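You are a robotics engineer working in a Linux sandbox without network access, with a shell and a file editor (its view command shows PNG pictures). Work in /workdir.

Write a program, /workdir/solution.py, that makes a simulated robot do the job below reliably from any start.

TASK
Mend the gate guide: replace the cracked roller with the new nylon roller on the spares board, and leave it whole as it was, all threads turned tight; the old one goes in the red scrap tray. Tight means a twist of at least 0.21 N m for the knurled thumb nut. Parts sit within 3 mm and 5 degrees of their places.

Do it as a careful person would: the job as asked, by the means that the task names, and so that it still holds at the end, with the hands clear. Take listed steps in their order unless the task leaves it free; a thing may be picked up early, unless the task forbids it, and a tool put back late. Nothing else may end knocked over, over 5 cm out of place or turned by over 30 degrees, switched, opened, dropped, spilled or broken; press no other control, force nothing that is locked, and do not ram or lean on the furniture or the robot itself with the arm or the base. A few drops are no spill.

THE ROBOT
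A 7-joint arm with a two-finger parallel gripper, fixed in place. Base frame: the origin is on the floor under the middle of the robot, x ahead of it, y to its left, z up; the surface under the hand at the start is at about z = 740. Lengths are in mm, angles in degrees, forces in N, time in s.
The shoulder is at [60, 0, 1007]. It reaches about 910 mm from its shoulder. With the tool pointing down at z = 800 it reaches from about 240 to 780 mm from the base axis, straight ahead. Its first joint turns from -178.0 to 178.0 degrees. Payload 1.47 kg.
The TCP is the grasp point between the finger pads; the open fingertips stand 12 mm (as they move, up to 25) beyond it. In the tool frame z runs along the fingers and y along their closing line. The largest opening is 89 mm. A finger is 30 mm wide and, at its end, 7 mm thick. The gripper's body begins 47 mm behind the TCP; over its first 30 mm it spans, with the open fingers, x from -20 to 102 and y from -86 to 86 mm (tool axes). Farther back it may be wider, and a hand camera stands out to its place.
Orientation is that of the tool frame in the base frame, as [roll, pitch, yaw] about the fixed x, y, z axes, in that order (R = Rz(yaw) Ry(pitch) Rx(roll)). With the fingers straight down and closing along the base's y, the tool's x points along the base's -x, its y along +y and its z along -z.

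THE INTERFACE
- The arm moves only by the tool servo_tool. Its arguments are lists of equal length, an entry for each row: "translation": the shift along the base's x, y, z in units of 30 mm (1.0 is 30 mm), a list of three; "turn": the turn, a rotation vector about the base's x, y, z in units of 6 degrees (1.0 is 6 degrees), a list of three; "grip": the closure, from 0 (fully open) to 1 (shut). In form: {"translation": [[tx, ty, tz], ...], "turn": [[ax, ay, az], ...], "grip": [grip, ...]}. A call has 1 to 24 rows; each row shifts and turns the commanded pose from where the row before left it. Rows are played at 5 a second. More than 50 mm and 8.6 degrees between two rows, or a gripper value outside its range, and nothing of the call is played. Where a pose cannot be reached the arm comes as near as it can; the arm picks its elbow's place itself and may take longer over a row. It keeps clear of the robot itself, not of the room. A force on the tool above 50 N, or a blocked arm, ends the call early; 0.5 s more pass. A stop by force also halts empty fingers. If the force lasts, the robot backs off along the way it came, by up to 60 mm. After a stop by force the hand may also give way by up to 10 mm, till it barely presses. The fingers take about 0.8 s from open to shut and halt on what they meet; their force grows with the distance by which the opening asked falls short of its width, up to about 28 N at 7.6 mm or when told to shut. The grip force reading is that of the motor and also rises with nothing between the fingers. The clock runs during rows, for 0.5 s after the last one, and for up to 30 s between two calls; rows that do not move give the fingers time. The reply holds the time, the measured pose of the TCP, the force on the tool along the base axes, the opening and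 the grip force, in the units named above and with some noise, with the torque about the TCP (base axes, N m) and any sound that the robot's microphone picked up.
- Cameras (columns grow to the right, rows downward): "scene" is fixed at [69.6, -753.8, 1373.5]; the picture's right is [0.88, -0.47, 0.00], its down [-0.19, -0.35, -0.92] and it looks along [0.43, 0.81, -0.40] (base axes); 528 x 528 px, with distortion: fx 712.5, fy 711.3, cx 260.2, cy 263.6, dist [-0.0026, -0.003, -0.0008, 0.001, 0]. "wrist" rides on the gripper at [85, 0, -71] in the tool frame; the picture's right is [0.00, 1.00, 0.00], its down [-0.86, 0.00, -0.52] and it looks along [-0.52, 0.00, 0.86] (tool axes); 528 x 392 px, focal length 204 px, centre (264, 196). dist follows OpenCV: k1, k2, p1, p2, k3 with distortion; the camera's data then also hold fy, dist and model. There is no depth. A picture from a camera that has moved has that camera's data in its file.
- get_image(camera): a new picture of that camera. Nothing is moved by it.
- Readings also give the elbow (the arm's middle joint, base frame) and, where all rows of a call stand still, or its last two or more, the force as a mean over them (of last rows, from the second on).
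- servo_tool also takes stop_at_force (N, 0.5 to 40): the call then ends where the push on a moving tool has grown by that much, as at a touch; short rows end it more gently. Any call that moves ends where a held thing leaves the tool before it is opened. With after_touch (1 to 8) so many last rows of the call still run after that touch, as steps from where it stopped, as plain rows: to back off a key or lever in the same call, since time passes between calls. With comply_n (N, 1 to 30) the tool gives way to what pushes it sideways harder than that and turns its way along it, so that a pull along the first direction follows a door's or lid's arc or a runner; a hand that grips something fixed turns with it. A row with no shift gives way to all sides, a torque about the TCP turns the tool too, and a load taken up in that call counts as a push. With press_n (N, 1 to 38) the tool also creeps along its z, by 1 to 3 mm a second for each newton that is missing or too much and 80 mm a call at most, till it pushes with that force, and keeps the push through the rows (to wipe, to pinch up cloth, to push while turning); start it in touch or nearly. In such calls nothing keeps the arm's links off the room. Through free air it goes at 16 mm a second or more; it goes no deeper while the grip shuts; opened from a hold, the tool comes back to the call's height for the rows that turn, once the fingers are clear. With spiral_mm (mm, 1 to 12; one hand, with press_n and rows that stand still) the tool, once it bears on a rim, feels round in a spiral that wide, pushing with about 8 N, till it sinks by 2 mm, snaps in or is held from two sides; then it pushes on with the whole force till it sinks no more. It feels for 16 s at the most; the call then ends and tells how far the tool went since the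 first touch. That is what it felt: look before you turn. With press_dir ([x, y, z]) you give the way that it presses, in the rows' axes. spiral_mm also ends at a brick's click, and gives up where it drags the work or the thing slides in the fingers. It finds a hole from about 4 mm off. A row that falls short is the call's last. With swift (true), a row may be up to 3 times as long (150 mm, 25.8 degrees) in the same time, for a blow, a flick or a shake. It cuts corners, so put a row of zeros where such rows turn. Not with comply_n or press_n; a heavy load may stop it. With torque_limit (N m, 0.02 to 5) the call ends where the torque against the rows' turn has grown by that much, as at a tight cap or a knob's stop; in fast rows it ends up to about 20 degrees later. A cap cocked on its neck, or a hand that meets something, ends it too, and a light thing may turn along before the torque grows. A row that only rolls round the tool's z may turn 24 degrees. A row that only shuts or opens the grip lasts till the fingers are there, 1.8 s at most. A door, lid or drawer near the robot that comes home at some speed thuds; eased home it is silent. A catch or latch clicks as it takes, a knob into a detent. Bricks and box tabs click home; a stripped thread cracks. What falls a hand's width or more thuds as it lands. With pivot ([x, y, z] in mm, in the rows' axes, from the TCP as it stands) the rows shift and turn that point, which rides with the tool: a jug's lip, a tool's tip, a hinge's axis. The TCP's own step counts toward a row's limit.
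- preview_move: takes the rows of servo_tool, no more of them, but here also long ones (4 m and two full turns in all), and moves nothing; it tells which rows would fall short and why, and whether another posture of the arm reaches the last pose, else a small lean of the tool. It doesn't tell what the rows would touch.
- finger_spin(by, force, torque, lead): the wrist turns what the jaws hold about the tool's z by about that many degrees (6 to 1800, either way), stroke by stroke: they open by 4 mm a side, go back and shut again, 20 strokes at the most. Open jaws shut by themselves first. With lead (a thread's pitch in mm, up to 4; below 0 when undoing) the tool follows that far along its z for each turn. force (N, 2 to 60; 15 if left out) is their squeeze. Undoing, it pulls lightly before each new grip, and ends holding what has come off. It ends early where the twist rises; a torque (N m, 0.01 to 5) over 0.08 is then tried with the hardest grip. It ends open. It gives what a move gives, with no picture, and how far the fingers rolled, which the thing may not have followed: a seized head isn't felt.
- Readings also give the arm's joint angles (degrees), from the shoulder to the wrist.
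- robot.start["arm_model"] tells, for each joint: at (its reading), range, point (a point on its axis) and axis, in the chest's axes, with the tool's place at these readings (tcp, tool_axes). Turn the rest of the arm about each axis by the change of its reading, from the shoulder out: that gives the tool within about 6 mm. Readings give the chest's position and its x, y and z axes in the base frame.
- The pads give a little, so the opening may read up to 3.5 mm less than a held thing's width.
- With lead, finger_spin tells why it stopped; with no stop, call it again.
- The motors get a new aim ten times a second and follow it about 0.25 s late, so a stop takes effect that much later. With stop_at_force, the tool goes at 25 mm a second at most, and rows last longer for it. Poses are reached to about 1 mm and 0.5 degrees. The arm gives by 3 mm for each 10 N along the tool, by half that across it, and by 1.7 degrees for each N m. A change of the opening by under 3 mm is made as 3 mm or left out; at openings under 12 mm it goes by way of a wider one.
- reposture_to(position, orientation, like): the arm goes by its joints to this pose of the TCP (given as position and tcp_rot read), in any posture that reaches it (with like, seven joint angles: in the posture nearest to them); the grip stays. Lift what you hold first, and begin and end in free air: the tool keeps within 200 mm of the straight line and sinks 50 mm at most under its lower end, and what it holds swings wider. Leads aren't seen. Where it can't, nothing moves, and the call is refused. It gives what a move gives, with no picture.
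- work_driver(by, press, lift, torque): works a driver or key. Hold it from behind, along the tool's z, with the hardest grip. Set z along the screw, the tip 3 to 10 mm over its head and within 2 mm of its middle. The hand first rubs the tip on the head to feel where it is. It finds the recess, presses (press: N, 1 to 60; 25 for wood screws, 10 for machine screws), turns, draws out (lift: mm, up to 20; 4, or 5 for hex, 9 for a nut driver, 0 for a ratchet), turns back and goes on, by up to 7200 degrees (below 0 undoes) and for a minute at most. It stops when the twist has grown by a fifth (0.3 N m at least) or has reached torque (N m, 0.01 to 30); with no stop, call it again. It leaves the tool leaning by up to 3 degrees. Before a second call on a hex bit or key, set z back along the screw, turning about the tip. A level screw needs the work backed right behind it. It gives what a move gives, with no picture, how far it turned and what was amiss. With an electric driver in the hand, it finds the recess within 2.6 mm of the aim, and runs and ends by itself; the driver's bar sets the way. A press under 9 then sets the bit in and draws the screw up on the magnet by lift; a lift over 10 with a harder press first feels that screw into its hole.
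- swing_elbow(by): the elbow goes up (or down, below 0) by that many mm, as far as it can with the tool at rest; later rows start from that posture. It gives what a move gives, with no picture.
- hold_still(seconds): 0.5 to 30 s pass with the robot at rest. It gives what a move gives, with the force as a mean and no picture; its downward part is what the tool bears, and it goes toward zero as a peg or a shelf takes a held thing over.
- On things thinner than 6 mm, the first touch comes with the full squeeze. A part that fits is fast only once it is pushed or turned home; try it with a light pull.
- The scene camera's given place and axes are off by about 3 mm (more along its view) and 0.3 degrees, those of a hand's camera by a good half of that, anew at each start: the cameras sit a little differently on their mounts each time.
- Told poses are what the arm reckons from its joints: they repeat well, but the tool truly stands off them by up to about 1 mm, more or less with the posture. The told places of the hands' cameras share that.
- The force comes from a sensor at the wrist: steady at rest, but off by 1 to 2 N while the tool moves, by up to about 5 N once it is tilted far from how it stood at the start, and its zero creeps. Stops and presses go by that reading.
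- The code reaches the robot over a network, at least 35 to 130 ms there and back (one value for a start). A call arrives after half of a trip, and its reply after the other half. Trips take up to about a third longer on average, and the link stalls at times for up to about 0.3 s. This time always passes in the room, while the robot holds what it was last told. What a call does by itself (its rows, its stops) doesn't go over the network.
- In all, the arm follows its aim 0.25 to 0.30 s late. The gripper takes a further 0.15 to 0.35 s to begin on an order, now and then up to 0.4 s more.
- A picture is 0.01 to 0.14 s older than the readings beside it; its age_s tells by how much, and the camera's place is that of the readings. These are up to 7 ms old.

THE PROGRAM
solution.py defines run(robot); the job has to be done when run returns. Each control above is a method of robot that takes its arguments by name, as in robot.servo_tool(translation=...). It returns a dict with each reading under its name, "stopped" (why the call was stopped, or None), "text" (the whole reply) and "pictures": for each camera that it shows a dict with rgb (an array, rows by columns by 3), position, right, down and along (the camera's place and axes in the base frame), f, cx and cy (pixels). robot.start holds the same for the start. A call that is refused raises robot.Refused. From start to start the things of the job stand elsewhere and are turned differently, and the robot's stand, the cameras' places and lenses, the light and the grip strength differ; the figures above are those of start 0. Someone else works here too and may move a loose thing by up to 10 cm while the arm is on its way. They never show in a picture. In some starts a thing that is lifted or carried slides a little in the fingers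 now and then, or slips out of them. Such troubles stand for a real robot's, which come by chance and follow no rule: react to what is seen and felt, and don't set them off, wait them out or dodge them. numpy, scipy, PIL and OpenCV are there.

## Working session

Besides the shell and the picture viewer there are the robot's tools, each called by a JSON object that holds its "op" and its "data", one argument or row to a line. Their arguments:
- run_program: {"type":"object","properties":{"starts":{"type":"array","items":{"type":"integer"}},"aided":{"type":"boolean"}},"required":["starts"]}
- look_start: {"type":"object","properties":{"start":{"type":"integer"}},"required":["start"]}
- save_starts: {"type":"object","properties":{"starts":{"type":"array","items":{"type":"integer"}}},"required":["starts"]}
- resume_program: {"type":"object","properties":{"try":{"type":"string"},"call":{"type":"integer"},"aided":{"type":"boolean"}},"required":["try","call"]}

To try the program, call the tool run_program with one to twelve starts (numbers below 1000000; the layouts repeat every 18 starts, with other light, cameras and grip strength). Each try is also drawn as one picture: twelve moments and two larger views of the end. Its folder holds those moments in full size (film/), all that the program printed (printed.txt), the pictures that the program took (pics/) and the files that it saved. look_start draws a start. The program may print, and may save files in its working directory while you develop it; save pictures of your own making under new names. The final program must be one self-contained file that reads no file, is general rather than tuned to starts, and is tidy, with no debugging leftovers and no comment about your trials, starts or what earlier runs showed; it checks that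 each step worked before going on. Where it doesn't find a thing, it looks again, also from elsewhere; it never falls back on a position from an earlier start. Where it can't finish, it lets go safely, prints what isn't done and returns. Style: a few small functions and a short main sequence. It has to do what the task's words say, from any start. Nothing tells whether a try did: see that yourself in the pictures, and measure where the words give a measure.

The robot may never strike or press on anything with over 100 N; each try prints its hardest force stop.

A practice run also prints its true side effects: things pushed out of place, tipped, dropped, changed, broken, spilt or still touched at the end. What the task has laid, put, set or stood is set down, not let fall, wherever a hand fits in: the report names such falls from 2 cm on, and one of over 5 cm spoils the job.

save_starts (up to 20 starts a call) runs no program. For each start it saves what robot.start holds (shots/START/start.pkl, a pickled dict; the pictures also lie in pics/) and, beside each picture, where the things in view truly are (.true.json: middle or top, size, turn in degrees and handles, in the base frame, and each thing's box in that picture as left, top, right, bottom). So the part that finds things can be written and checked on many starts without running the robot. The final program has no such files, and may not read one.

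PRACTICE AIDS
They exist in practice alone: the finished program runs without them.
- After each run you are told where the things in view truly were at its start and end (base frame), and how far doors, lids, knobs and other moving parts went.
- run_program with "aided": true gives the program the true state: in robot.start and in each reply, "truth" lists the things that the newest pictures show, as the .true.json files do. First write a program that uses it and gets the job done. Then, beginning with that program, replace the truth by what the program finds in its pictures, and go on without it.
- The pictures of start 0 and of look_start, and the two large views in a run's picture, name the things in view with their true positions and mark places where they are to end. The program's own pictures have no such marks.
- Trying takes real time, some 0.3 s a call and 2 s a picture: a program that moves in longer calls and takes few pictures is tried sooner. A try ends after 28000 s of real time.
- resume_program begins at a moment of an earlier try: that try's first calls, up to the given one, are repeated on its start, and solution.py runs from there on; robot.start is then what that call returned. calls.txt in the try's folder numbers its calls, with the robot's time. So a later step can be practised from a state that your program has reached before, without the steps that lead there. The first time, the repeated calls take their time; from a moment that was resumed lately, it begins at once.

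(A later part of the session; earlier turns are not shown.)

```bash
cd /workdir && cat src/5_job.py; ls dev; ls runs | tail -30
```

```text
# ---------------------------------------------------------------- handling

def grasp_pose(part, yaw, lean=0, tilt=0, shift=0):
    """The hand's pose with the pads on the part, as deep as there is room under them."""
    along = shift - (np.clip(lean / 2.5, -9, 9) if abs(wrap(tilt, 180)) < 45 else 0)
    pose = hand_pose(part.pose, (along, 0, fingertip(part.width) - 8), yaw, lean)
    under = part.depth(part.pose) if part.round else part.height / 2 - shift * heading(tilt)[Y]
    lowest = part.pose[Z] - under + (part.finger_room if tilt == 0 else 2)
    pose[Z] = over_table(pose, hand_boxes(part.width)[:4]) - TABLE + lowest
    return pose


def plan_grasp(bench, part):
    """The best clear grasp (pose, opening, the part's tilt along the hand's heading), or None. For a
    fallen part that is the one from which leaning the hand brings it nearest to upright."""
    yaw, tilt = part.pose[3:]
    ways = [(yaw, tilt), (yaw + 180, -tilt)]
    if part.round and tilt % 180 == 0:
        ways = [(bench.guide.pose[YAW] + turn, tilt) for turn in range(0, 360, 15)]
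    if part.round and tilt:
        ways += [(yaw, tilt - math.copysign(360 if part.collar else 180, tilt)) for yaw, tilt in ways]
    shifts = (0, 8, -8) if part.round else (0, 15, -15, 30, -30)

    def cost(choice):
        spare, (yaw, tilt), lean, shift = choice
        left = 0 if part is bench.old else tilt + lean - np.clip(tilt + lean, LEAN_BACK, LEAN_OUT)
        wanted = bearing(part.pose) if lean else bench.guide.pose[YAW]
        return 3 * abs(left) + abs(lean) + 0.03 * abs(wrap(yaw - wanted)) - 3 * spare + 2 * abs(shift)

    points = bench.obstacles(part)
    for spare, (yaw, tilt), lean, shift in sorted(itertools.product((20, 9), ways, range(LEAN_BACK, LEAN_OUT, 7), shifts), key=cost):
        pose, boxes = grasp_pose(part, yaw, lean, tilt, shift), hand_boxes(part.width + spare)
        if reachable(pose) and reachable(shifted(pose, 50 * UP)) and over_table(pose, boxes[4:]) < pose[Z] - 4:
            if over_things(pose, boxes, points, 3) < pose[Z] + 2 and bench.arm.can_reach(pose):
                return pose, part.width + spare, tilt
    return None


def plan_push(bench, part):
    """The shut fingers' first and last pose for a push, lengthwise, to where the part has most room."""
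    points, body, boxes, pushes = bench.obstacles(part), placed(part.body, part.pose), hand_boxes(0), []
    turns = range(0, 360, 45 if part.round and part.pose[TILT] % 180 == 0 else 180)
    hands = ((90, 0), (-90, 0), (0, 0), (180, 0), (90, 30), (-90, 30))
    for turn, (side, lean), aside in itertools.product(turns, hands, (0, 9, -9)):
        yaw = part.pose[YAW] + turn
        way, half = heading(yaw), ((body - part.pose[:3]) @ heading(yaw)).max()
        behind = part.pose[:3] - (half + 21) * way + aside * heading(yaw + 90)
        start = hand_pose(behind, (-lean / 2.5, 0, fingertip(0)), yaw + side, lean)
        start[Z] = over_table(start, boxes[:4]) + max(part.pose[Z] - part.depth(part.pose) - TABLE, 0) + 2
        for distance in range(-10, 190, 10):
            end, middle = shifted(start, (distance + 10) * way), part.pose[:3] + distance * way
            blocked = distance > 0 and np.linalg.norm(points - middle - half * way - 3 * UP, axis=1).min() < 7
            if blocked or not reachable(end) or over_things(end, boxes, points, 2) > end[Z] + 1:
                break
            room = min(np.linalg.norm((points - middle)[:, :2], axis=1).min(), bench.room_at([middle])[0] + 15)
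            if distance > 10:
                pushes.append((min(room + distance / 6, 75) - distance / 30 - abs(aside) / 3 - lean / 10, start, end))
    if not pushes:
        raise Mishap("there is no room to take hold of it")
    return max(pushes, key=lambda push: push[0])[1:]


def nudge(bench, part):
    """Pushes a part that is hemmed in out into the open."""
    arm, (start, end) = bench.arm, plan_push(bench, part)
    bench.go(start, 0)
    descend(bench, start)
    arm.feel(end, 6, 25)
    part.pose = shifted(part.pose, (arm.pose - start)[:3] * (1, 1, 0))
    arm.follow([shifted(arm.pose, (start - end)[:3] * 5 / gap(start, end))], 40)


def descend(bench, pose):
    """Lowers the empty fingers from over a pose; notes where they meet something on the way."""
    arm = bench.arm
    arm.settle(pose_of(pose, arm.pose[Z], *pose[3:]))
    if arm.feel(pose, 5, 25) and arm.pose[Z] > pose[Z] + 2:
        tips = [(0, side * (arm.opening / 2 + 6), fingertip(arm.opening)) for side in (1, -1)]
        bench.bumps = np.vstack([bench.bumps[-4:], arm.pose[:3] + tips @ arm.axes.T])
        raise Mishap("something is in the fingers' way")


def find_grasp(bench, part):
    """Finds a part that was loose, makes room round it if need be, and gives a grasp for it;
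    None if it turns out to sit on its stud."""
    for _ in range(TRIES):
        bench.find(part)
        if part.mounted:
            return None
        grasp = plan_grasp(bench, part)
        if grasp:
            return grasp
        nudge(bench, part)
    raise Mishap("there is no room to take hold of it")


def pick_up(bench, part, grasp):
    """Hovers over a loose part, makes sure that it is still there, and grips it."""
    pose, opening, tilt = grasp
    bench.go(pose, opening)
    seen, quality = fit_thing([bench.picture()], part, part.pose, (X, Y), (4, 2, 2))
    if quality < 0.25 or gap(seen, part.pose) > 6:
        raise Mishap("it has moved")
    if not part.round:                                  # its end lies right under the camera, so this is the best measure
        pose, part.pose = pose + seen - part.pose, seen
    descend(bench, pose)
    bench.arm.grip(part, tilt)
    bench.bumps = bench.bumps[:0]


def free_spot(bench):
    """The hand's pose for standing the held part on free table in front of the guide."""
    arm, part, guide = bench.arm, bench.arm.held, bench.guide.pose
    lean, points, boxes = np.clip(arm.slant, LEAN_BACK, LEAN_OUT), bench.obstacles(part), hand_boxes(part.width + 20)
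    again = LEAN_BACK if abs(arm.slant - lean) > 45 else 0
    spots = bench.spots[bench.spots[:, 3] > 55]
    ahead = math.copysign(90, wrap(bearing(guide) - guide[YAW])) + guide[YAW]
    front = guide[:3] - 150 * heading(ahead) + 2.5 * part.seat[0] * heading(guide[YAW])
    costs = [gap(spot, front) + 0.3 * gap(spot, part.pose) - 0.7 * min(spot[3], 100) for spot in spots]
    for spot in spots[np.argsort(costs)]:
        turns = [bearing(spot) + turn for turn in (0, 30, -30, 60, -60)]
        for yaw in turns if abs(lean) > 5 else [guide[YAW], *turns]:
            rest = pose_of(spot, TABLE, yaw, arm.slant - lean)
            rest[Z] += part.depth(rest)
            body = placed(part.body[::7], rest)
            if bench.room_at(body).min() < 35 or np.linalg.norm((points[:, None] - body)[..., :2], axis=2).min() < 42:
                continue
            poses = [hand_pose(rest, arm.offset, yaw, tilt) for tilt in (lean, again)]
            if all(reachable(pose) and over_things(pose, boxes, points, 8) < pose[Z] for pose in poses):
                if arm.can_reach(poses[0]):
                    return poses[0]
    raise Mishap("there is no free place for it")


def set_down(bench, pose):
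    """Lowers the held part till it or the hand bears, and lets go."""
    arm, part = bench.arm, bench.arm.held
    bench.go(pose)
    low = pose_of(pose, max(pose[Z] - 8, over_table(pose, hand_boxes(part.width)) - 2), *pose[3:])
    if arm.feel(low, 2.5) and arm.pose[Z] > pose[Z] + 4:
        arm.feel(low, 4)
    if arm.pose[Z] > max(pose[Z], low[Z]) + 16:
        bench.spots[np.linalg.norm(bench.spots[:, :2] - pose[:2], axis=1) < 70, 3] = 0
        raise Mishap("something is under it")
    part.pose[Z] = pose[Z] + part.pose[Z] - arm.pose[Z]
    arm.open(part.width + 16)


def let_go(bench):
    """Frees the hand after a mishap: a part is put down, never dropped."""
    arm = bench.arm
    if arm.held:
        arm.held.mounted = False
        set_down(bench, free_spot(bench))
    elif arm.opening < 45:
        arm.open(min(arm.opening + 14, FULL_OPENING))


# ---------------------------------------------------------------- the steps of the job

def reach_round(bench, part, rise=0.0):
    """Brings the open fingers round a part on its stud."""
    part.pose = shifted(bench.seat_of(part), np.clip(rise, 0, NUT_RISE) * UP)
    pose = grasp_pose(part, part.pose[YAW])
    bench.go(pose, part.width + 18)
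    descend(bench, pose)
    bench.arm.settle(pose)


def unscrew(bench, nut):
    for _ in range(12):
        reach_round(bench, nut, bench.rise_of(nut))
        if "still held" in bench.arm.spin(-1800, 0.6):
            nut.pose = shifted(bench.seat_of(nut), (NUT_RISE + 2) * UP)
            nut.pose[:2] = bench.arm.pose[:2]
            return bench.arm.hold(nut)
    raise Mishap("it doesn't come off")


def tighten(bench, nut):
    """Turns a nut till the twist is reached with the nut down on the bridge."""
    for _ in range(8):
        tight = "rose to the torque" in bench.arm.spin(1800, TIGHT)
        if tight:
            bench.arm.spin(40, TIGHT + 0.1)             # a last nip, as far as the fingers hold
        rise = bench.rise_of(nut)
        if tight and rise < 2:
            return
        reach_round(bench, nut, rise)
    raise Mishap("it doesn't get tight")


def take(bench, part):
    """Ends with the part in the hand, off its stud."""
    arm = bench.arm
    grasp = None if part.mounted else find_grasp(bench, part)
    if grasp:
        return pick_up(bench, part, grasp)
    if part in bench.nuts:
        unscrew(bench, part)
    else:
        bench.look_at_guide()
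        reach_round(bench, part)
        part.mounted = False
        arm.grip(part)
        part.mounted = True
    try:
        arm.lift(STUD_TIP + 2 + part.foot - part.pose[Z])
    finally:
        part.mounted = False


def lay_aside(bench, part):
    take(bench, part)
    set_down(bench, free_spot(bench))


def scrap(bench, part):
    for _ in range(TRIES):
        bench.find_tray()
        if not part.mounted:
            bench.find(part)
            if bench.tray.covers(part.pose, 12) and part.pose[Z] < TABLE + 32:
                return
        take(bench, part)
        arm, middle = bench.arm, bench.tray.pose
        rest = pose_of(middle, TABLE + 4 + part.depth(part.pose))
        poses = [hand_pose(rest, arm.offset, yaw, arm.pose[TILT] + lean)
                 for lean in (0, 10, 20, 30) for yaw in (arm.pose[YAW], bearing(rest))]
        set_down(bench, next((pose for pose in poses if reachable(shifted(pose, 50 * UP))), poses[-1]))
    raise Mishap("it doesn't stay in the tray")


def slide_on(bench, part):
    """Lowers the held part over its stud. Where it catches, it tries again a little to each side."""
    arm, seat = bench.arm, bench.seat_of(part)
    rise, slack = (NUT_RISE, 2.0) if part in bench.nuts else (0.0, 6.0)
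    home = hand_pose(shifted(seat, rise * UP), arm.offset, seat[YAW], arm.slant)
    bench.go(home)
    height = min(arm.pose[Z], home[Z] + STUD_TIP + 4 + part.foot - seat[Z] - rise)
    for radius, angle in [(0, 0), *itertools.product((1.1, 2.2), (180, 0, 130, 310, 230, 50, 90, 270))]:
        aim = shifted(home, radius * heading(seat[YAW] + angle))
        arm.settle(pose_of(aim, height, *aim[3:]))
        if not arm.feel(shifted(aim, -6 * UP), 4):
            raise Mishap("it met no seat")
        if arm.pose[Z] < home[Z] + slack:
            part.mounted = True
            return
        height = arm.pose[Z] + 3
        arm.lift(3)
    raise Mishap("it doesn't go onto its stud")


def fetch(bench, part):
    """Ends with the part upright in the hand, or found on its stud. One that has fallen over or is
    hard to get at is first stood on free table."""
    for _ in range(TRIES):
        grasp = find_grasp(bench, part)
        if not grasp:
            return
        if not grasp[0][TILT] and not part.pose[TILT] and gap(grasp[0], part.pose) < 1:
            bench.look_at_guide()
            return pick_up(bench, part, grasp)
        pick_up(bench, part, grasp)
        set_down(bench, free_spot(bench))
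    raise Mishap("it doesn't stand upright")


def put_on(bench, part):
    if not part.mounted:
        fetch(bench, part)
    if bench.arm.held:
        slide_on(bench, part)
    elif part in bench.nuts:
        reach_round(bench, part, bench.rise_of(part))
    if part in bench.nuts:
        return tighten(bench, part)
    bench.arm.open(part.width + 16)
    bench.rise_of(part)


def attempt(bench, what, step, *arguments):
    """Does a step, again after each mishap; tells whether it got done."""
    for _ in range(TRIES):
        try:
            let_go(bench)
            step(bench, *arguments)
            return True
        except (Mishap, bench.arm.robot.Refused) as mishap:
            print(f"{what}: {mishap}")
    return False


def withdraw(bench):
    pose = bench.arm.pose
    bench.go(pose_of(SHOULDER + 400 * heading(bearing(pose)), SURVEY, pose[YAW]))


def run(robot):
    bench = Bench(robot)
    steps = [("find the guide", Bench.survey), ("find the scrap tray", Bench.find_tray),
             ("find the new roller", Bench.find, bench.new)]
    steps += [(f"take off the {part.name}", lay_aside, part) for part in (*bench.nuts, bench.bridge, bench.spacer)]
    steps += [("put the cracked roller in the scrap tray", scrap, bench.old)]
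    steps += [(f"put on the {part.name}", put_on, part) for part in (bench.new, bench.spacer, bench.bridge, *bench.nuts)]
    while steps and attempt(bench, *steps[0]):
        steps.pop(0)
    attempt(bench, "take the hand away", withdraw)
    print("Not done: " + "; ".join(step[0] for step in steps) if steps else "The gate guide is mended.")
base.py
build.sh
bundle.py
cfg.py
cfg2.py
col.py
dr.py
drop.py
e1.py
e2.py
e3.py
e4.py
e5.py
e6.py
e7.py
e8.py
e9.py
ed.py
fv.py
hook.py
hov.py
ins.py
lay.py
lg.sh
lib.py
look1.py
look2.py
look3.py
mont.py
ov.py
rep.py
short.sh
t1.py
t2.py
t3.py
t4.py
t5.py
t6.py
t7.py
t8.py
t9.py
tight.py
torture.py
v.py
009_start0
010_start0
011_start1
011_start10
011_start12
011_start5
012_start1
012_start10
012_start12
012_start5
013_start15
013_start2
013_start3
013_start9
014_start12
015_start12
016_start12
017_start4
017_start6
017_start7
017_start8
018_start4
018_start6
018_start7
018_start8
019_start11
019_start13
019_start14
019_start16
020_start11
```

```bash
cd /workdir && cat dev/ed.py dev/build.sh dev/hook.py dev/rep.py dev/lg.sh dev/v.py dev/e9.py; cat dev/torture.py dev/drop.py dev/cfg.py
```

```text
H,V,A,B,J=['/workdir/src/'+n for n in ('1_head.py','2_vision.py','3_arm.py','4_bench.py','5_job.py')]
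def sub(f,a,b):
    s=open(f).read(); assert s.count(a)==1,(s.count(a),f,a); open(f,'w').write(s.replace(a,b))
def between(f,a,b,new):
    s=open(f).read(); i=s.index(a); j=s.index(b,i) if b else len(s); open(f,'w').write(s[:i]+new+s[j:])
#!/bin/sh
# usage: build.sh [extra dev files]; no argument gives the final program
cd /workdir && cat src/[1-9]_*.py "$@" > solution.py && python3 -m py_compile solution.py && rm -rf __pycache__ && wc -l solution.py


# ======== development hooks ========
import pickle as _pk, time as _time, builtins as _bi, traceback as _tb
np.set_printoptions(precision=2, suppress=True, linewidth=220)
_LOG = open('log.txt', 'w'); _S = {'t': 0, 'n': 0, 'truth': None, 'bench': None}
def log(*a): _bi.print('%6.1f' % _S['t'], *a, file=_LOG, flush=True)
def print(*a): log('PRINT', *a); _bi.print('%.0f' % _S['t'], *a)
class _Robot:
    def __init__(s, r): s.r = r; s.start = r.start; s.Refused = r.Refused; s.calls = 0; s.last = r.start
    def __getattr__(s, name):
        def call(**kw):
            rep = getattr(s.r, name)(**kw); s.calls += 1
            if rep.get('truth'): _S['truth'] = rep['truth']
            if name == 'get_image':
                p = dict(rep['pictures'][kw['camera']]); p['truth'] = rep.get('truth'); p['w'] = s.last['gripper_width']; p['tcp'] = s.last['position']
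                p['tag'] = _tb.extract_stack()[-4].name if _tb.extract_stack()[-4].name != 'w' else _tb.extract_stack()[-5].name
                p['mount'] = _S['bench'].camera.mount; p['wood'] = _S['bench'].camera.wood
                p['things'] = [(t.name, None if t.pose is None else t.pose.copy(), t.mounted) for t in _S['bench'].things]
                _pk.dump(p, open('p%03d.pkl' % _S['n'], 'wb')); log('   pic', _S['n'], p['tag'], 'call', s.calls); _S['n'] += 1
            elif name == 'preview_move':
                if 'fall short' in rep['text']: log('   preview', rep['text'][:200])
            else:
                _S['t'] = rep['time']; s.last = rep
                if name != 'hold_still':
                    log('     #%d' % s.calls, name[:6], len(kw.get('grip', [])), kw.get('stop_at_force', ''), rep['position'], rep['tcp_rot'], 'F', rep['wrist_force'], 'Mz', rep['moment'][2], 'w', rep['gripper_width'],
                        'j', [round(rep['joint angles'][k]) for k in (2, 4, 6)], rep.get('fingers rolled', ''), (rep['stopped'] or '')[:90])
            return rep
        return call
def _short(v):
    if isinstance(v, Thing): return v.name + ('' if v.pose is None else str(v.pose))
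    if isinstance(v, (Bench, Arm, Picture)): return ''
    if isinstance(v, (list, tuple)): return '(' + ' '.join(_short(x) for x in v[:4]) + ')'
    if isinstance(v, np.ndarray) and v.size > 8: return '..'
    return '%.2f' % v if isinstance(v, float) else str(v)
def _truth(v):
    if not isinstance(v, Thing) or v.pose is None or not _S['truth']: return ''
    key = {'new roller': 'nylon roller', 'guide': 'gate guide base', 'tray': 'red scrap', 'placard': 'leaflet'}.get(v.name, v.name)
    T = [t for t in _S['truth'] if key in t['name'] and 'centre' in t]
    if not T: return 'TRUTH none'
    t = min(T, key=lambda t: gap(t['centre'], v.pose)); return 'TRUTH %s %s %s' % (t['centre'], t['yaw'], t['tilt'])
def _wrap(owner, name, before=True):
    f = owner[name] if isinstance(owner, dict) else getattr(owner, name)
    def w(*a, **k):
        if before: log('>', name, *[_short(x) for x in a[:2]])
        t0 = _time.process_time(); r = f(*a, **k)
        log('<', name, *[_short(x) for x in a[1:2]], '=', _short(r), *[_truth(x) for x in a[1:2]], 'cpu %.1f' % (_time.process_time() - t0)); return r
    if isinstance(owner, dict): owner[name] = w
    else: setattr(owner, name, w)
_fit = fit
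def fit(pictures, solids, pose, free, *a, **k):
    r = _fit(pictures, solids, pose, free, *a, **k)
    if _tb.extract_stack()[-3].name != 'recognise': log('    fit', solids[0][1], len(solids), 'from', np.array(pose), 'by', r[0] - pose, 'q %.2f' % r[1], pictures[0].camera.mount if k else '')
    elif r[1] > 0.4: log('      hyp', r[0], 'q %.2f' % r[1])
    return r
_track = track
def track(*a):
    r = _track(*a); log('    track', r[0], 'like %.2f' % r[1]); return r
for _n in ('lay_aside', 'scrap', 'put_on', 'slide_on', 'pick_up', 'nudge', 'set_down', 'unscrew', 'tighten'): _wrap(globals(), _n)
for _n in ('plan_grasp', 'free_spot', 'patches', 'find_placard'): _wrap(globals(), _n, False)
for _n in ('find', 'rise_of', 'find_tray', 'survey'): _wrap(Bench, _n)
_init = Bench.__init__
def _init2(self, robot): _init(self, robot); _S['bench'] = self
Bench.__init__ = _init2
_run = run
def run(robot):
    _run(_Robot(robot))
import sys,re
for run in sys.argv[1:]:
    T=open(run+'/log.txt').read().split('\n'); out=[]; ins=None; likes=[]
    for l in T:
        if ' finger ' in l:
            m=re.search(r'j \[.*?\] (\S*) ?(.*)',l); w=m.group(2)
            out.append('%s%s'%(m.group(1).split('.')[0],'' if not w else 'H' if 'still held' in w else 'T' if 'rose to the torque' in w else '<'+w[:60]+'>'))
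        elif '< rise_of' in l: out.append('(%s)'%re.search(r'= (\S+)',l).group(1)[:4])
        elif '> slide_on' in l: ins=0
        elif ins is not None and 'servo' in l and re.search(r'servo_ \d+ 4 ',l) and 'stopped' in l: ins+=1
        elif '< slide_on' in l: out.append('%s:%d'%(l.split()[3][:3],ins)); ins=None
        elif 'PRINT' in l: out.append('!%s %s!'%(l.split()[0],l.split('PRINT')[1][:75]))
        elif ' like ' in l: likes.append(float(l.split()[-1]))
        elif '< find ' in l and 'TRUTH [' in l:
            p=[float(v) for v in re.search(r'\[(.*?)\]',l).group(1).split()]; t=eval(re.search(r'TRUTH (\[.*?\])',l).group(1))
            d=((p[0]-t[0])**2+(p[1]-t[1])**2)**.5; tt=int(l.split(' cpu')[0].split()[-1])
            if d>3.2 or p[4] or tt>3: out.append('FIND%s%s/%s'%(l.split()[0],[round(v) for v in p],t+[tt]))
        elif 'repost' in l: out.append('REPOST')
    print(run.split('/')[-1],'like>=%.2f'%min(likes or [0]),' '.join(out))
#!/bin/sh
# lg.sh RUN from to [all]
if [ -n "$4" ]; then F='zzzz'; else F='     #\|    track\|fit grey 1'; fi
awk -v a=$2 -v b=$3 '$1>=a && $1<=b' /workdir/runs/$1/log.txt | grep -v "$F" | sed 's/  */ /g' | cut -c1-200
exec(open('/workdir/dev/lib.py').read())
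run=sys.argv[1]; ims=[]
for n in sys.argv[3:]:
    x=L(f'/workdir/runs/{run}/p%03d.pkl'%int(n)); im=x['rgb'][:,:,::-1].copy(); cv2.putText(im,n,(5,20),0,0.7,(0,0,255),2); ims.append(im)
tile(ims,int(sys.argv[2]))
class Camera:
    def __init__(s, start): s.mount=np.zeros(6); s.wood=np.ones(3)
def run(robot):
    b=Bench(robot); arm=b.arm; f=open('e8.txt','w'); np.set_printoptions(precision=2,suppress=True)
    def truth():
        r=robot.get_image(camera='wrist'); return [(t['centre'],t['yaw'],t['tilt']) for t in r['truth'] if 'nut' in t['name'] or 'base' in t['name']]
    def P(*a): print(*a,file=f,flush=True)
    def step(t=(0,0,0),a=0,g=1,**k):
        rep=robot.servo_tool(translation=[list(np.array(t)/30),[0,0,0]],turn=[[0,0,a/6],[0,0,0]],grip=[g]*2,**k); arm.note(rep)
        return (rep['position'],rep['tcp_rot'][2],rep['wrist_force'],rep['moment'],rep['gripper_width'],rep['stopped'])
    P(arm.pose,truth()); arm.open(0); P('shut',step(),truth())
    for i in range(5): P('ccw',step(a=4))
    P(truth())
    for i in range(6): P('up',step(t=(0,0,1)))
    P(truth())
    for i in range(4): P('cw',step(a=-4))
    P(truth())
    for i in range(4): P('ccw',step(a=4))
    P(truth())


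# ======== development: many drops of one part ========
_servo0 = _Robot.__getattr__
import random as _rd
def _getattr(s, name):
    call = _servo0(s, name)
    if name != 'servo_tool': return call
    def servo(**kw):
        b = _S['bench']; part = b.arm.held if b else None
        if part is None or kw['grip'][0] < 1 or _S.get('way', 1e9) > 1e8: return call(**kw)
        d = np.cumsum(np.linalg.norm(kw['translation'], axis=1) * 30); n = len(d)
        if d[-1] < _S['way']: _S['way'] -= d[-1]; return call(**kw)
        k = int(np.searchsorted(d, _S['way'])); _S['way'] = 1e9; m = min(n, k + 3)
        g = 1 - (part.width + 8) / 89
        call(**dict(kw, translation=kw['translation'][:m], turn=kw['turn'][:m], grip=[1.0] * k + [g] * (m - k))); z = dict(translation=[[0, 0, 0]], turn=[[0, 0, 0]])
        rep = call(grip=[g], **z); log('PRINT', 'DROP', part.name, 'at', ((np.array(rep['position']) - b.guide.pose[:3]) @ thing_axes(b.guide.pose) + (0, 0, 746)).round())
        return call(grip=[1.0], **z)
    return servo
_Robot.__getattr__ = _getattr
def _cycle(b, part, n, rng, off=None, on=None):
    for i in range(n):
        _S['way'] = rng.uniform(5, 150)
        if not attempt(b, 'off ' + part.name, off or lay_aside, part): return False
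        _S['way'] = rng.uniform(90, 290)
        if not attempt(b, 'on ' + part.name, on or put_on, part): return False
    _S['way'] = 1e9
    return attempt(b, 'off ' + part.name, off or lay_aside, part)
def _nut_on(b, nut):
    if not nut.mounted: fetch(b, nut)
    if b.arm.held: slide_on(b, nut); b.arm.open(46)
    b.rise_of(nut)
def _run(robot):
    b = Bench(robot); rng = _rd.Random(int(robot.start['pictures']['wrist']['rgb'].sum()) + SEED)
    for step in [("guide", Bench.survey), ("tray", Bench.find_tray), ("new", Bench.find, b.new), ('n', lay_aside, b.nuts[0]), ('n', lay_aside, b.nuts[1])]:
        if not attempt(b, *step): return
    ok = _cycle(b, b.bridge, N['bridge'], rng)
    _S['way'] = 1e9
    if ok and N.get('spacer'):
        ok = _cycle(b, b.spacer, N['spacer'], rng); _S['way'] = 1e9
        if not b.spacer.mounted and N.get('old'): ok = _cycle(b, b.old, N['old'], rng)
    _S['way'] = 1e9
    attempt(b, 'away', withdraw); print('END', ok)


# ======== development: injected drops ========
import random as _rd
_servo0 = _Robot.__getattr__
def _getattr(s, name):
    call = _servo0(s, name)
    if name != 'servo_tool': return call
    def servo(**kw):
        b = _S['bench']; part = b.arm.held if b else None
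        if 'rng' not in _S: _S['rng'] = _rd.Random(int(s.start['pictures']['wrist']['rgb'].sum()) + SEED); _S['drops'] = {}; _S['part'] = None
        rng = _S['rng']
        if part is not _S['part']:
            _S['part'] = part
            if part is not None:
                key = (id(part), b.new.mounted or not b.old.mounted and b.tray.covers(b.old.pose))
                _S['rows'] = rng.uniform(1, 28) if rng.random() < PDROP.get(part.name, PDROP['all']) and not _S['drops'].get(key) else 1e9
                if _S['rows'] < 1e9: _S['drops'][key] = 1
        n = len(kw['grip'])
        if part is None or kw['grip'][0] < 1: return call(**kw)
        if _S['rows'] >= n: _S['rows'] -= n; return call(**kw)
        k = int(_S['rows']); _S['rows'] = 1e9; m = min(n, k + 3)
        g = 1 - (part.width + 8) / 89
        kw2 = dict(kw, translation=kw['translation'][:m], turn=kw['turn'][:m], grip=[1.0] * k + [g] * (m - k))
        call(**kw2); z = dict(translation=[[0, 0, 0]], turn=[[0, 0, 0]])
        rep = call(grip=[g], **z); log('PRINT', 'DROP', part.name, 'at', (np.array(rep['position']) - b.guide.pose[:3]) @ thing_axes(b.guide.pose) + (0, 0, 746))
        return call(grip=[1.0], **z)
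    return servo
_Robot.__getattr__ = _getattr

SEED=1; N={'bridge':7,'spacer':5}
```

```bash
cd /workdir && for r in runs/012_* runs/019_start11 runs/019_start13 runs/019_start14 runs/019_start16; do echo == $r; grep -a "finger_spin" $r/printed.txt | cut -c1-330 | head -14; done; cat runs/020_start11/printed.txt | cut -c1-400 | tail -30
```

```text
== runs/012_start1
== runs/012_start10
== runs/012_start12
== runs/012_start5
== runs/019_start11
== runs/019_start13
== runs/019_start14
== runs/019_start16
```

```bash
cd /workdir && python3 dev/rep.py runs/012_* runs/018_* runs/019_* | cut -c1-900; grep -a " finger " runs/019_start11/log.txt | cut -c1-260 | head -24; cat runs/020_start11/e8.txt | cut -c1-250
```

```text
012_start1 like>=0.90 (-1.9) -890 (1.01) -880 (4.33) -520H (2.45) -880 (5.41) -890 (6.49) -530H new:1 (-0.5) REPOST spa:1 (1.32) !797.3  put on the bridge: the fingers don't hold it! bri:6 (1.56) thu:1 1110 (1.43) 1059T (-2.2) thu:1 1090 (4.05) 1080 (2.36) 1T (2.21) !1280.1  The gate guide is mended.!
012_start10 like>=0.85 (-0.4) -860 (2.47) -850 (5.69) -670H (0.27) -850 (3.11) -850 (6.22) -490H !517.2  take off the thumb nut: the fingers don't hold it! REPOST new:2 (-0.5) spa:1 (1.34) bri:1 (2.07) thu:1 1130 (3.05) 1029T (-0.0) thu:1 1120 (3.77) 1051T (0.19) !1189.8  The gate guide is mended.!
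012_start12 like>=0.89 (-0.0) -840 (2.24) -810 (4.69) -810H (0.13) -800 (3.02) -790 (5.60) -610H new:1 (0.14) spa:1 (0.62) bri:5 (-0.5) thu:1 1160 (2.62) 1012T (-0.9) thu:1 1170 (3.51) 1016T (0.13) !1186.6  The gate guide is mended.!
012_start5 like>=0.92 (0.07) -920 (3.42) -920 (6.60) -560H (1.15) -920 (4.56) -920 (7.89) -550H new:1 (1.45) spa:5 (2.32) bri:6 (0.64) thu:1 1050 (4.65) 1050 (0.90) 83T (0.62) thu:1 1050 REPOST (5.01) 1010 (1.54) 122T (1.02) !1235.7  The gate guide is mended.!
018_start4 like>=0.79 (-0.3) (0.49) (-0.2) -860 (2.46) -860 (5.82) -860 (7.16) -320H (-0.1) -860 (2.84) -860 (6.03) -500H !595.1  DROP bridge at [-37.  55. 864.]! !596.5  off bridge: the fingers don't hold it! REPOST !666.0  DROP bridge at [ -0.   0. 857.]! !667.5  on bridge: the fingers don't hold it! (-0.9) !696.7  DROP bridge at [-36.  55. 864.]! !698.1  off bridge: the fingers don't hold it! FIND707.3[445, 242, 744, 84, 0]/[446.0, 241.0, 744.0, 180] FIND732.6[389, 203, 744, 92, 0]/[390.0, 202.0, 744.0, 180] !751.9  DROP bridge at [-21.  31. 875.]! !753.3  on bridge: the fingers don't hold it! bri:1 (1.18) !850.6  DROP bridge at [-53.  79. 818.]! !852.0  off bridge: the fingers don't hold it! !909.2  on bridge: the fingers don't hold it! FIND926.4[436, 289, 744, 69, 0]/[437.0, 288.0, 744.0, 180] !944.9  DROP bridge at [  9.  63. 823.]! !946.4  on bridge: the fingers don't hold it! FIN
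018_start6 like>=0.94 (-1.3) (2.47) !328.1  new: it isn't to be seen! !581.8  new: it isn't to be seen! FIND609.9[567, 214, 772, 53, 90]/[621.0, 244.0, 786.0, 0] REPOST (0.70) -870 (2.91) -870 (6.48) -690H (-1.0) -880 (1.14) -880 (4.34) -520H !1094.7  DROP bridge at [-67.  74. 826.]! !1096.1  off bridge: the fingers don't hold it! FIND1105.0[509, 197, 744, 54, 0]/[508.0, 197.0, 750.0, 24] !1105.0  off bridge: there is no room to take hold of it! FIND1115.9[509, 198, 744, 54, 0]/[508.0, 197.0, 750.0, 24] !1115.9  off bridge: there is no room to take hold of it! FIND1126.4[509, 198, 744, 54, 0]/[508.0, 197.0, 750.0, 24] !1126.4  off bridge: there is no room to take hold of it! FIND1136.7[509, 198, 744, 54, 0]/[508.0, 197.0, 750.0, 24] !1136.7  off bridge: there is no room to take hold of it! !1142.6  END False!
018_start7 like>=0.86 (-0.8) (0.35) (0.17) -850 (2.82) -850 (5.92) -490H (0.12) -840 (2.79) -840 (5.57) -840 (7.43) -120H !579.4  DROP bridge at [ -0.  -0. 875.]! !581.0  off bridge: the fingers don't hold it! !642.1  DROP bridge at [ -6.  39. 873.]! !643.5  on bridge: the fingers don't hold it! bri:1 (1.37) !740.4  DROP bridge at [-16.  87. 843.]! !742.0  off bridge: the fingers don't hold it! FIND750.3[427, 304, 753, 56, -6]/[428.0, 302.0, 753.0, 8] !805.1  DROP bridge at [-12.  67. 858.]! !806.5  on bridge: the fingers don't hold it! bri:1 (0.92) !858.3  DROP bridge at [-19. 106. 802.]! !859.7  off bridge: the fingers don't hold it! FIND868.2[409, 295, 752, 35, -5]/[409.0, 293.0, 751.0, 6] !911.7  DROP bridge at [  0.  -0. 874.]! !913.0  on bridge: the fingers don't hold it! !930.7  on bridge: there is no room to take hold of it! !943.1  on bridge: there is no room to take hold of it!
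018_start8 like>=0.89 REPOST (0.92) (0.97) (-0.2) -830 (2.48) -830 (5.58) -830H (0.10) -820 (4.39) -820 (5.45) -640H !558.7  DROP bridge at [ -2.  33. 873.]! !560.1  off bridge: the fingers don't hold it! FIND576.8[489, 243, 744, 94, 0]/[490.0, 244.0, 744.0, 180] FIND606.3[435, 197, 744, 148, 0]/[435.0, 198.0, 744.0, 180] !629.1  DROP bridge at [ -1.  19. 874.]! !630.5  on bridge: the fingers don't hold it! FIND649.6[508, 217, 744, 104, 0]/[508.0, 218.0, 744.0, 180] !649.6  on bridge: there is no room to take hold of it! FIND661.2[508, 217, 744, 104, 0]/[508.0, 218.0, 744.0, 180] !661.2  on bridge: there is no room to take hold of it! FIND672.1[508, 217, 744, 104, 0]/[508.0, 218.0, 744.0, 180] !672.1  on bridge: there is no room to take hold of it! FIND683.4[508, 217, 744, 104, 0]/[508.0, 218.0, 744.0, 180] !683.4  on bridge: there is no room to take hold of it! !689.8  END False!
019_start11 like>=0.81 (-1.3) (0.59) (0.01) -950 (3.26) -960 (6.22) -420H (-0.5) -970 (3.31) -970 (6.50) -279<it turns too hard, or the strokes slip, at about 0.43 N m> (7.24) -970 (7.46) -610 (7.25) -610 (7.41) -970 (7.16) -970 (7.54) -970 (7.69) -970 (7.82) -790 (7.77) -420H !1341.8  DROP bridge at [ -0.  -0. 876.]! !1343.3  off bridge: the fingers don't hold it! !1413.6  DROP bridge at [ -7. -51. 874.]! !1415.0  on bridge: the fingers don't hold it! bri:2 (0.73) !1535.7  DROP bridge at [-11. -68. 874.]! !1537.1  off bridge: the fingers don't hold it! FIND1558.1[602, 75, 752, 2, -4]/[603.0, 77.0, 751.0, 7] !1606.3  DROP bridge at [-11. -78. 864.]! !1607.7  on bridge: the fingers don't hold it! FIND1616.5[587, 95, 754, 175, 4]/[587.0, 97.0, 751.0, 7] REPOST bri:1 (-5.1) !1698.7  DROP bridge at [ -16. -102.  802.]! !1700.3  off bridge: the fingers don't hold it! !1715.9  off bridge: it h
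019_start13 like>=0.75 (-1.3) (1.83) (-0.4) -880 (2.74) -880 (6.04) -520H (-0.3) -880 (2.99) -880 (6.08) -846 (6.87) -163<it turns too hard, or the strokes slip, at about 0.42 N m> (7.12) -160H !640.5  DROP bridge at [  4.  85. 799.]! !641.9  off bridge: the fingers don't hold it! !732.6  DROP bridge at [  3.  85. 799.]! !734.0  on bridge: the fingers don't hold it! FIND751.6[438, 371, 754, 71, -8]/[438.0, 373.0, 754.0, 8] !758.3  on bridge: it has moved! !794.8  on bridge: the fingers don't hold it! FIND811.0[458, 362, 744, 62, 0]/[459.0, 363.0, 744.0, 180] bri:1 (1.10) !860.6  DROP bridge at [  4.  85. 800.]! !862.1  off bridge: the fingers don't hold it! FIND870.7[474, 346, 744, 53, 0]/[474.0, 347.0, 744.0, 180] FIND908.8[380, 222, 744, 53, 0]/[381.0, 223.0, 744.0, 180] FIND938.8[366, 422, 744, 84, 0]/[367.0, 423.0, 744.0, 180] !969.9  DROP bridge at [  2.  37. 875.]! !971.5  on bridg
019_start14 like>=0.76 (-0.7) (1.24) (0.11) -830 (2.34) -830 (5.27) -650H (-0.3) -830 (2.40) -830 (5.33) -719 (7.15) -110H !598.3  DROP bridge at [  1.  59. 875.]! !599.7  off bridge: the fingers don't hold it! FIND631.4[526, -322, 744, 25, 0]/[526.0, -324.0, 750.0, 157] FIND659.5[479, -342, 744, 26, 0]/[526.0, -324.0, 750.0, 157] FIND692.9[389, -387, 744, 27, 0]/[389.0, -388.0, 744.0, 180] FIND719.4[475, -246, 744, 149, 0]/[476.0, -248.0, 744.0, 180] !739.5  DROP bridge at [  0.  -0. 874.]! !741.1  on bridge: the fingers don't hold it! bri:1 (2.08) !841.9  DROP bridge at [  1.  68. 859.]! !843.3  off bridge: the fingers don't hold it! bri:1 (-0.0) !974.0  DROP bridge at [  1.  67. 865.]! !975.4  off bridge: the fingers don't hold it! FIND994.6[523, -299, 744, 16, 0]/[523.0, -301.0, 744.0, 180] FIND1025.1[475, -247, 744, 149, 0]/[475.0, -249.0, 744.0, 180] !1049.3  DROP bridge at [ -1.  
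019_start16 like>=0.79 (0.20) (0.34) (-0.1) -850 (2.35) -850 (5.31) -755 (7.35) -130H !340.7  n: it is caught! (6.41) -130H (0.31) -840 (3.25) -840 (6.07) -660H !629.7  DROP bridge at [  2.  53. 875.]! !631.1  off bridge: the fingers don't hold it! bri:1 (1.87) !729.4  DROP bridge at [  4. 101. 789.]! !730.8  off bridge: the fingers don't hold it! FIND738.9[471, 276, 744, 71, 0]/[469.0, 277.0, 750.0, 23] !783.0  DROP bridge at [  0.  -1. 874.]! !784.4  on bridge: the fingers don't hold it! FIND950.9[800, 66, 765, 3, 18]/[520.0, 277.0, 768.0, 90] !950.9  on bridge: there is no room to take hold of it! !1136.9  on bridge: it isn't to be seen! !1334.9  on bridge: it isn't to be seen! !1533.3  on bridge: it isn't to be seen! !1540.3  END False!
 155.2      #53 finger 0  [693.7, 119.0, 859.4] [179.3, -0.1, 176.0] F [0.2, 0.1, 0.0] Mz 0.0 w 45.1 j [28, -20, -155] -950.0 
 238.5      #61 finger 0  [693.0, 118.7, 862.1] [179.9, -0.5, -174.0] F [0.3, 0.1, 0.1] Mz 0.01 w 44.8 j [33, -24, -162] -960.0 
 282.4      #75 finger 0  [693.9, 118.5, 868.8] [179.7, 0.0, -174.4] F [0.2, -0.2, -0.5] Mz -0.01 w 30.1 j [34, -25, -162] -420.0 it has come off its thread and is still held
 378.6      #92 finger 0  [640.4, 191.6, 860.4] [179.5, -0.2, -163.8] F [0.0, 0.0, -0.1] Mz -0.01 w 45.1 j [38, -26, -163] -970.0 
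 467.4      #104 finger 0  [640.8, 191.7, 862.9] [180.0, 0.4, -163.8] F [0.2, -0.2, 0.1] Mz 0.0 w 44.8 j [37, -26, -163] -970.0 
 519.8      #116 finger 0  [640.1, 191.2, 863.3] [180.0, 0.2, 69.7] F [0.2, -0.1, 0.1] Mz -0.01 w 45.1 j [15, -10, -45] -279.0 it turns too hard, or the strokes slip, at about 0.43 N m
 607.3      #124 finger 0  [639.3, 190.4, 868.0] [179.9, 0.4, -166.4] F [0.1, -0.2, 0.5] Mz 0.0 w 44.8 j [37, -25, -161] -970.0 
 692.5      #137 finger 0  [636.7, 189.0, 865.6] [179.9, -0.3, -164.9] F [0.2, -0.4, 0.2] Mz 0.0 w 44.8 j [38, -25, -162] -610.0 
 776.9      #149 finger 0  [636.8, 189.2, 864.4] [179.9, 0.4, -163.9] F [0.2, 0.0, 0.3] Mz 0.0 w 44.8 j [38, -25, -163] -610.0 
 872.9      #163 finger 0  [634.6, 188.2, 868.2] [-179.9, -0.2, -163.5] F [0.3, -0.3, 0.5] Mz -0.01 w 44.8 j [37, -25, -164] -970.0 
 971.2      #178 finger 0  [630.6, 186.3, 867.5] [-179.9, 0.6, -161.6] F [0.4, -0.1, 0.5] Mz -0.01 w 44.8 j [38, -25, -165] -970.0 
1062.9      #187 finger 0  [627.3, 184.1, 867.3] [-179.8, 0.1, -159.6] F [0.7, -0.1, 0.5] Mz -0.01 w 44.8 j [38, -25, -167] -970.0 
1157.6      #198 finger 0  [625.3, 183.0, 866.4] [-179.9, 0.2, -157.6] F [0.5, -0.1, 0.6] Mz 0.0 w 44.8 j [39, -25, -169] -970.0 
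1254.6      #207 finger 0  [623.8, 181.6, 866.4] [179.8, 0.0, -155.6] F [0.2, -0.1, 0.5] Mz -0.01 w 44.8 j [39, -25, -171] -790.0 
1307.4      #217 finger 0  [623.1, 181.6, 868.5] [-179.9, 0.1, -162.3] F [0.5, -0.2, -0.5] Mz 0.0 w 29.6 j [38, -24, -165] -420.0 it has come off its thread and is still held
[639.9 191.1 862.5 -54.2   0.1] [([667.0, 157.0, 789.0], -54.0, 0), ([640.0, 193.0, 842.0], -22.0, 0), ([572.0, -20.0, 748.0], -130.0, 0)]
shut ([640.3, 191.2, 862.7], -54.1, [1.4, 0.7, 0.3], [0.05, -0.04, 0.02], 29.6, None) [([667.0, 156.0, 789.0], -54.0, 0), ([640.0, 193.0, 842.0], -22.0, 0), ([572.0, -20.0, 748.0], -130.0, 0)]
ccw ([640.6, 190.8, 862.7], -50.7, [3.1, 0.4, 0.0], [0.0, 0.04, -0.36], 29.6, None)
ccw ([640.3, 191.2, 862.4], -46.6, [0.4, 0.5, 0.7], [0.0, 0.03, -0.3], 30.1, None)
ccw ([640.2, 191.3, 862.4], -42.3, [0.1, 0.4, 0.1], [-0.03, 0.01, -0.22], 30.1, None)
ccw ([640.8, 190.8, 862.4], -38.2, [1.2, 0.1, 0.2], [0.03, 0.02, -0.17], 29.6, None)
ccw ([640.3, 191.2, 862.4], -34.4, [0.0, -0.8, 0.3], [0.06, 0.02, -0.24], 29.6, None)
[([667.0, 156.0, 789.0], -54.0, 0), ([640.0, 193.0, 842.0], -21.0, 0), ([572.0, -20.0, 748.0], -130.0, 0)]
up ([640.5, 191.7, 864.3], -34.1, [-0.6, -0.5, 0.3], [-0.09, 0.06, 0.01], 29.6, None)
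up ([639.6, 190.9, 864.1], -34.1, [0.3, 0.3, -0.7], [0.01, -0.04, 0.0], 29.6, None)
up ([639.6, 190.8, 865.3], -34.1, [-0.1, -0.1, -0.4], [0.0, -0.02, 0.01], 29.6, None)
up ([639.9, 190.8, 866.6], -34.1, [0.0, -0.4, -0.3], [0.04, 0.0, 0.0], 29.6, None)
up ([639.8, 191.1, 867.7], -34.1, [0.2, -0.3, -0.1], [0.03, 0.02, 0.0], 29.6, None)
up ([639.8, 191.2, 868.4], -34.1, [0.1, -0.2, -0.3], [0.02, 0.01, 0.0], 29.6, None)
[([666.0, 156.0, 789.0], -54.0, 0), ([640.0, 192.0, 848.0], -20.0, 0), ([572.0, -20.0, 748.0], -130.0, 0)]
cw ([640.1, 190.3, 868.1], -38.0, [0.2, -0.4, -0.3], [0.05, 0.03, -0.01], 29.6, None)
cw ([639.8, 190.8, 868.8], -41.8, [0.0, -0.2, -0.5], [0.02, 0.0, 0.0], 29.6, None)
cw ([640.0, 191.1, 868.2], -45.9, [-0.1, -0.2, -0.3], [0.01, -0.02, 0.0], 29.6, None)
cw ([640.1, 190.3, 868.9], -50.2, [0.1, -0.2, -0.6], [0.02, -0.01, 0.0], 29.6, None)
[([666.0, 156.0, 789.0], -54.0, 0), ([639.0, 192.0, 848.0], -37.0, 0), ([572.0, -20.0, 748.0], -130.0, 0)]
ccw ([639.9, 190.8, 868.4], -46.0, [0.2, -0.4, -0.5], [0.05, 0.02, 0.0], 29.6, None)
ccw ([639.9, 190.8, 868.2], -41.9, [0.2, -0.3, -0.4], [0.03, 0.02, 0.0], 29.6, None)
ccw ([639.7, 190.7, 868.3], -38.2, [0.1, -0.4, -0.4], [0.05, 0.02, 0.0], 29.6, None)
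ccw ([639.8, 190.8, 868.3], -34.1, [0.3, -0.1, -0.3], [0.0, 0.03, 0.0], 29.6, None)
[([666.0, 156.0, 789.0], -54.0, 0), ([639.0, 192.0, 848.0], -20.0, 0), ([572.0, -20.0, 748.0], -130.0, 0)]
```

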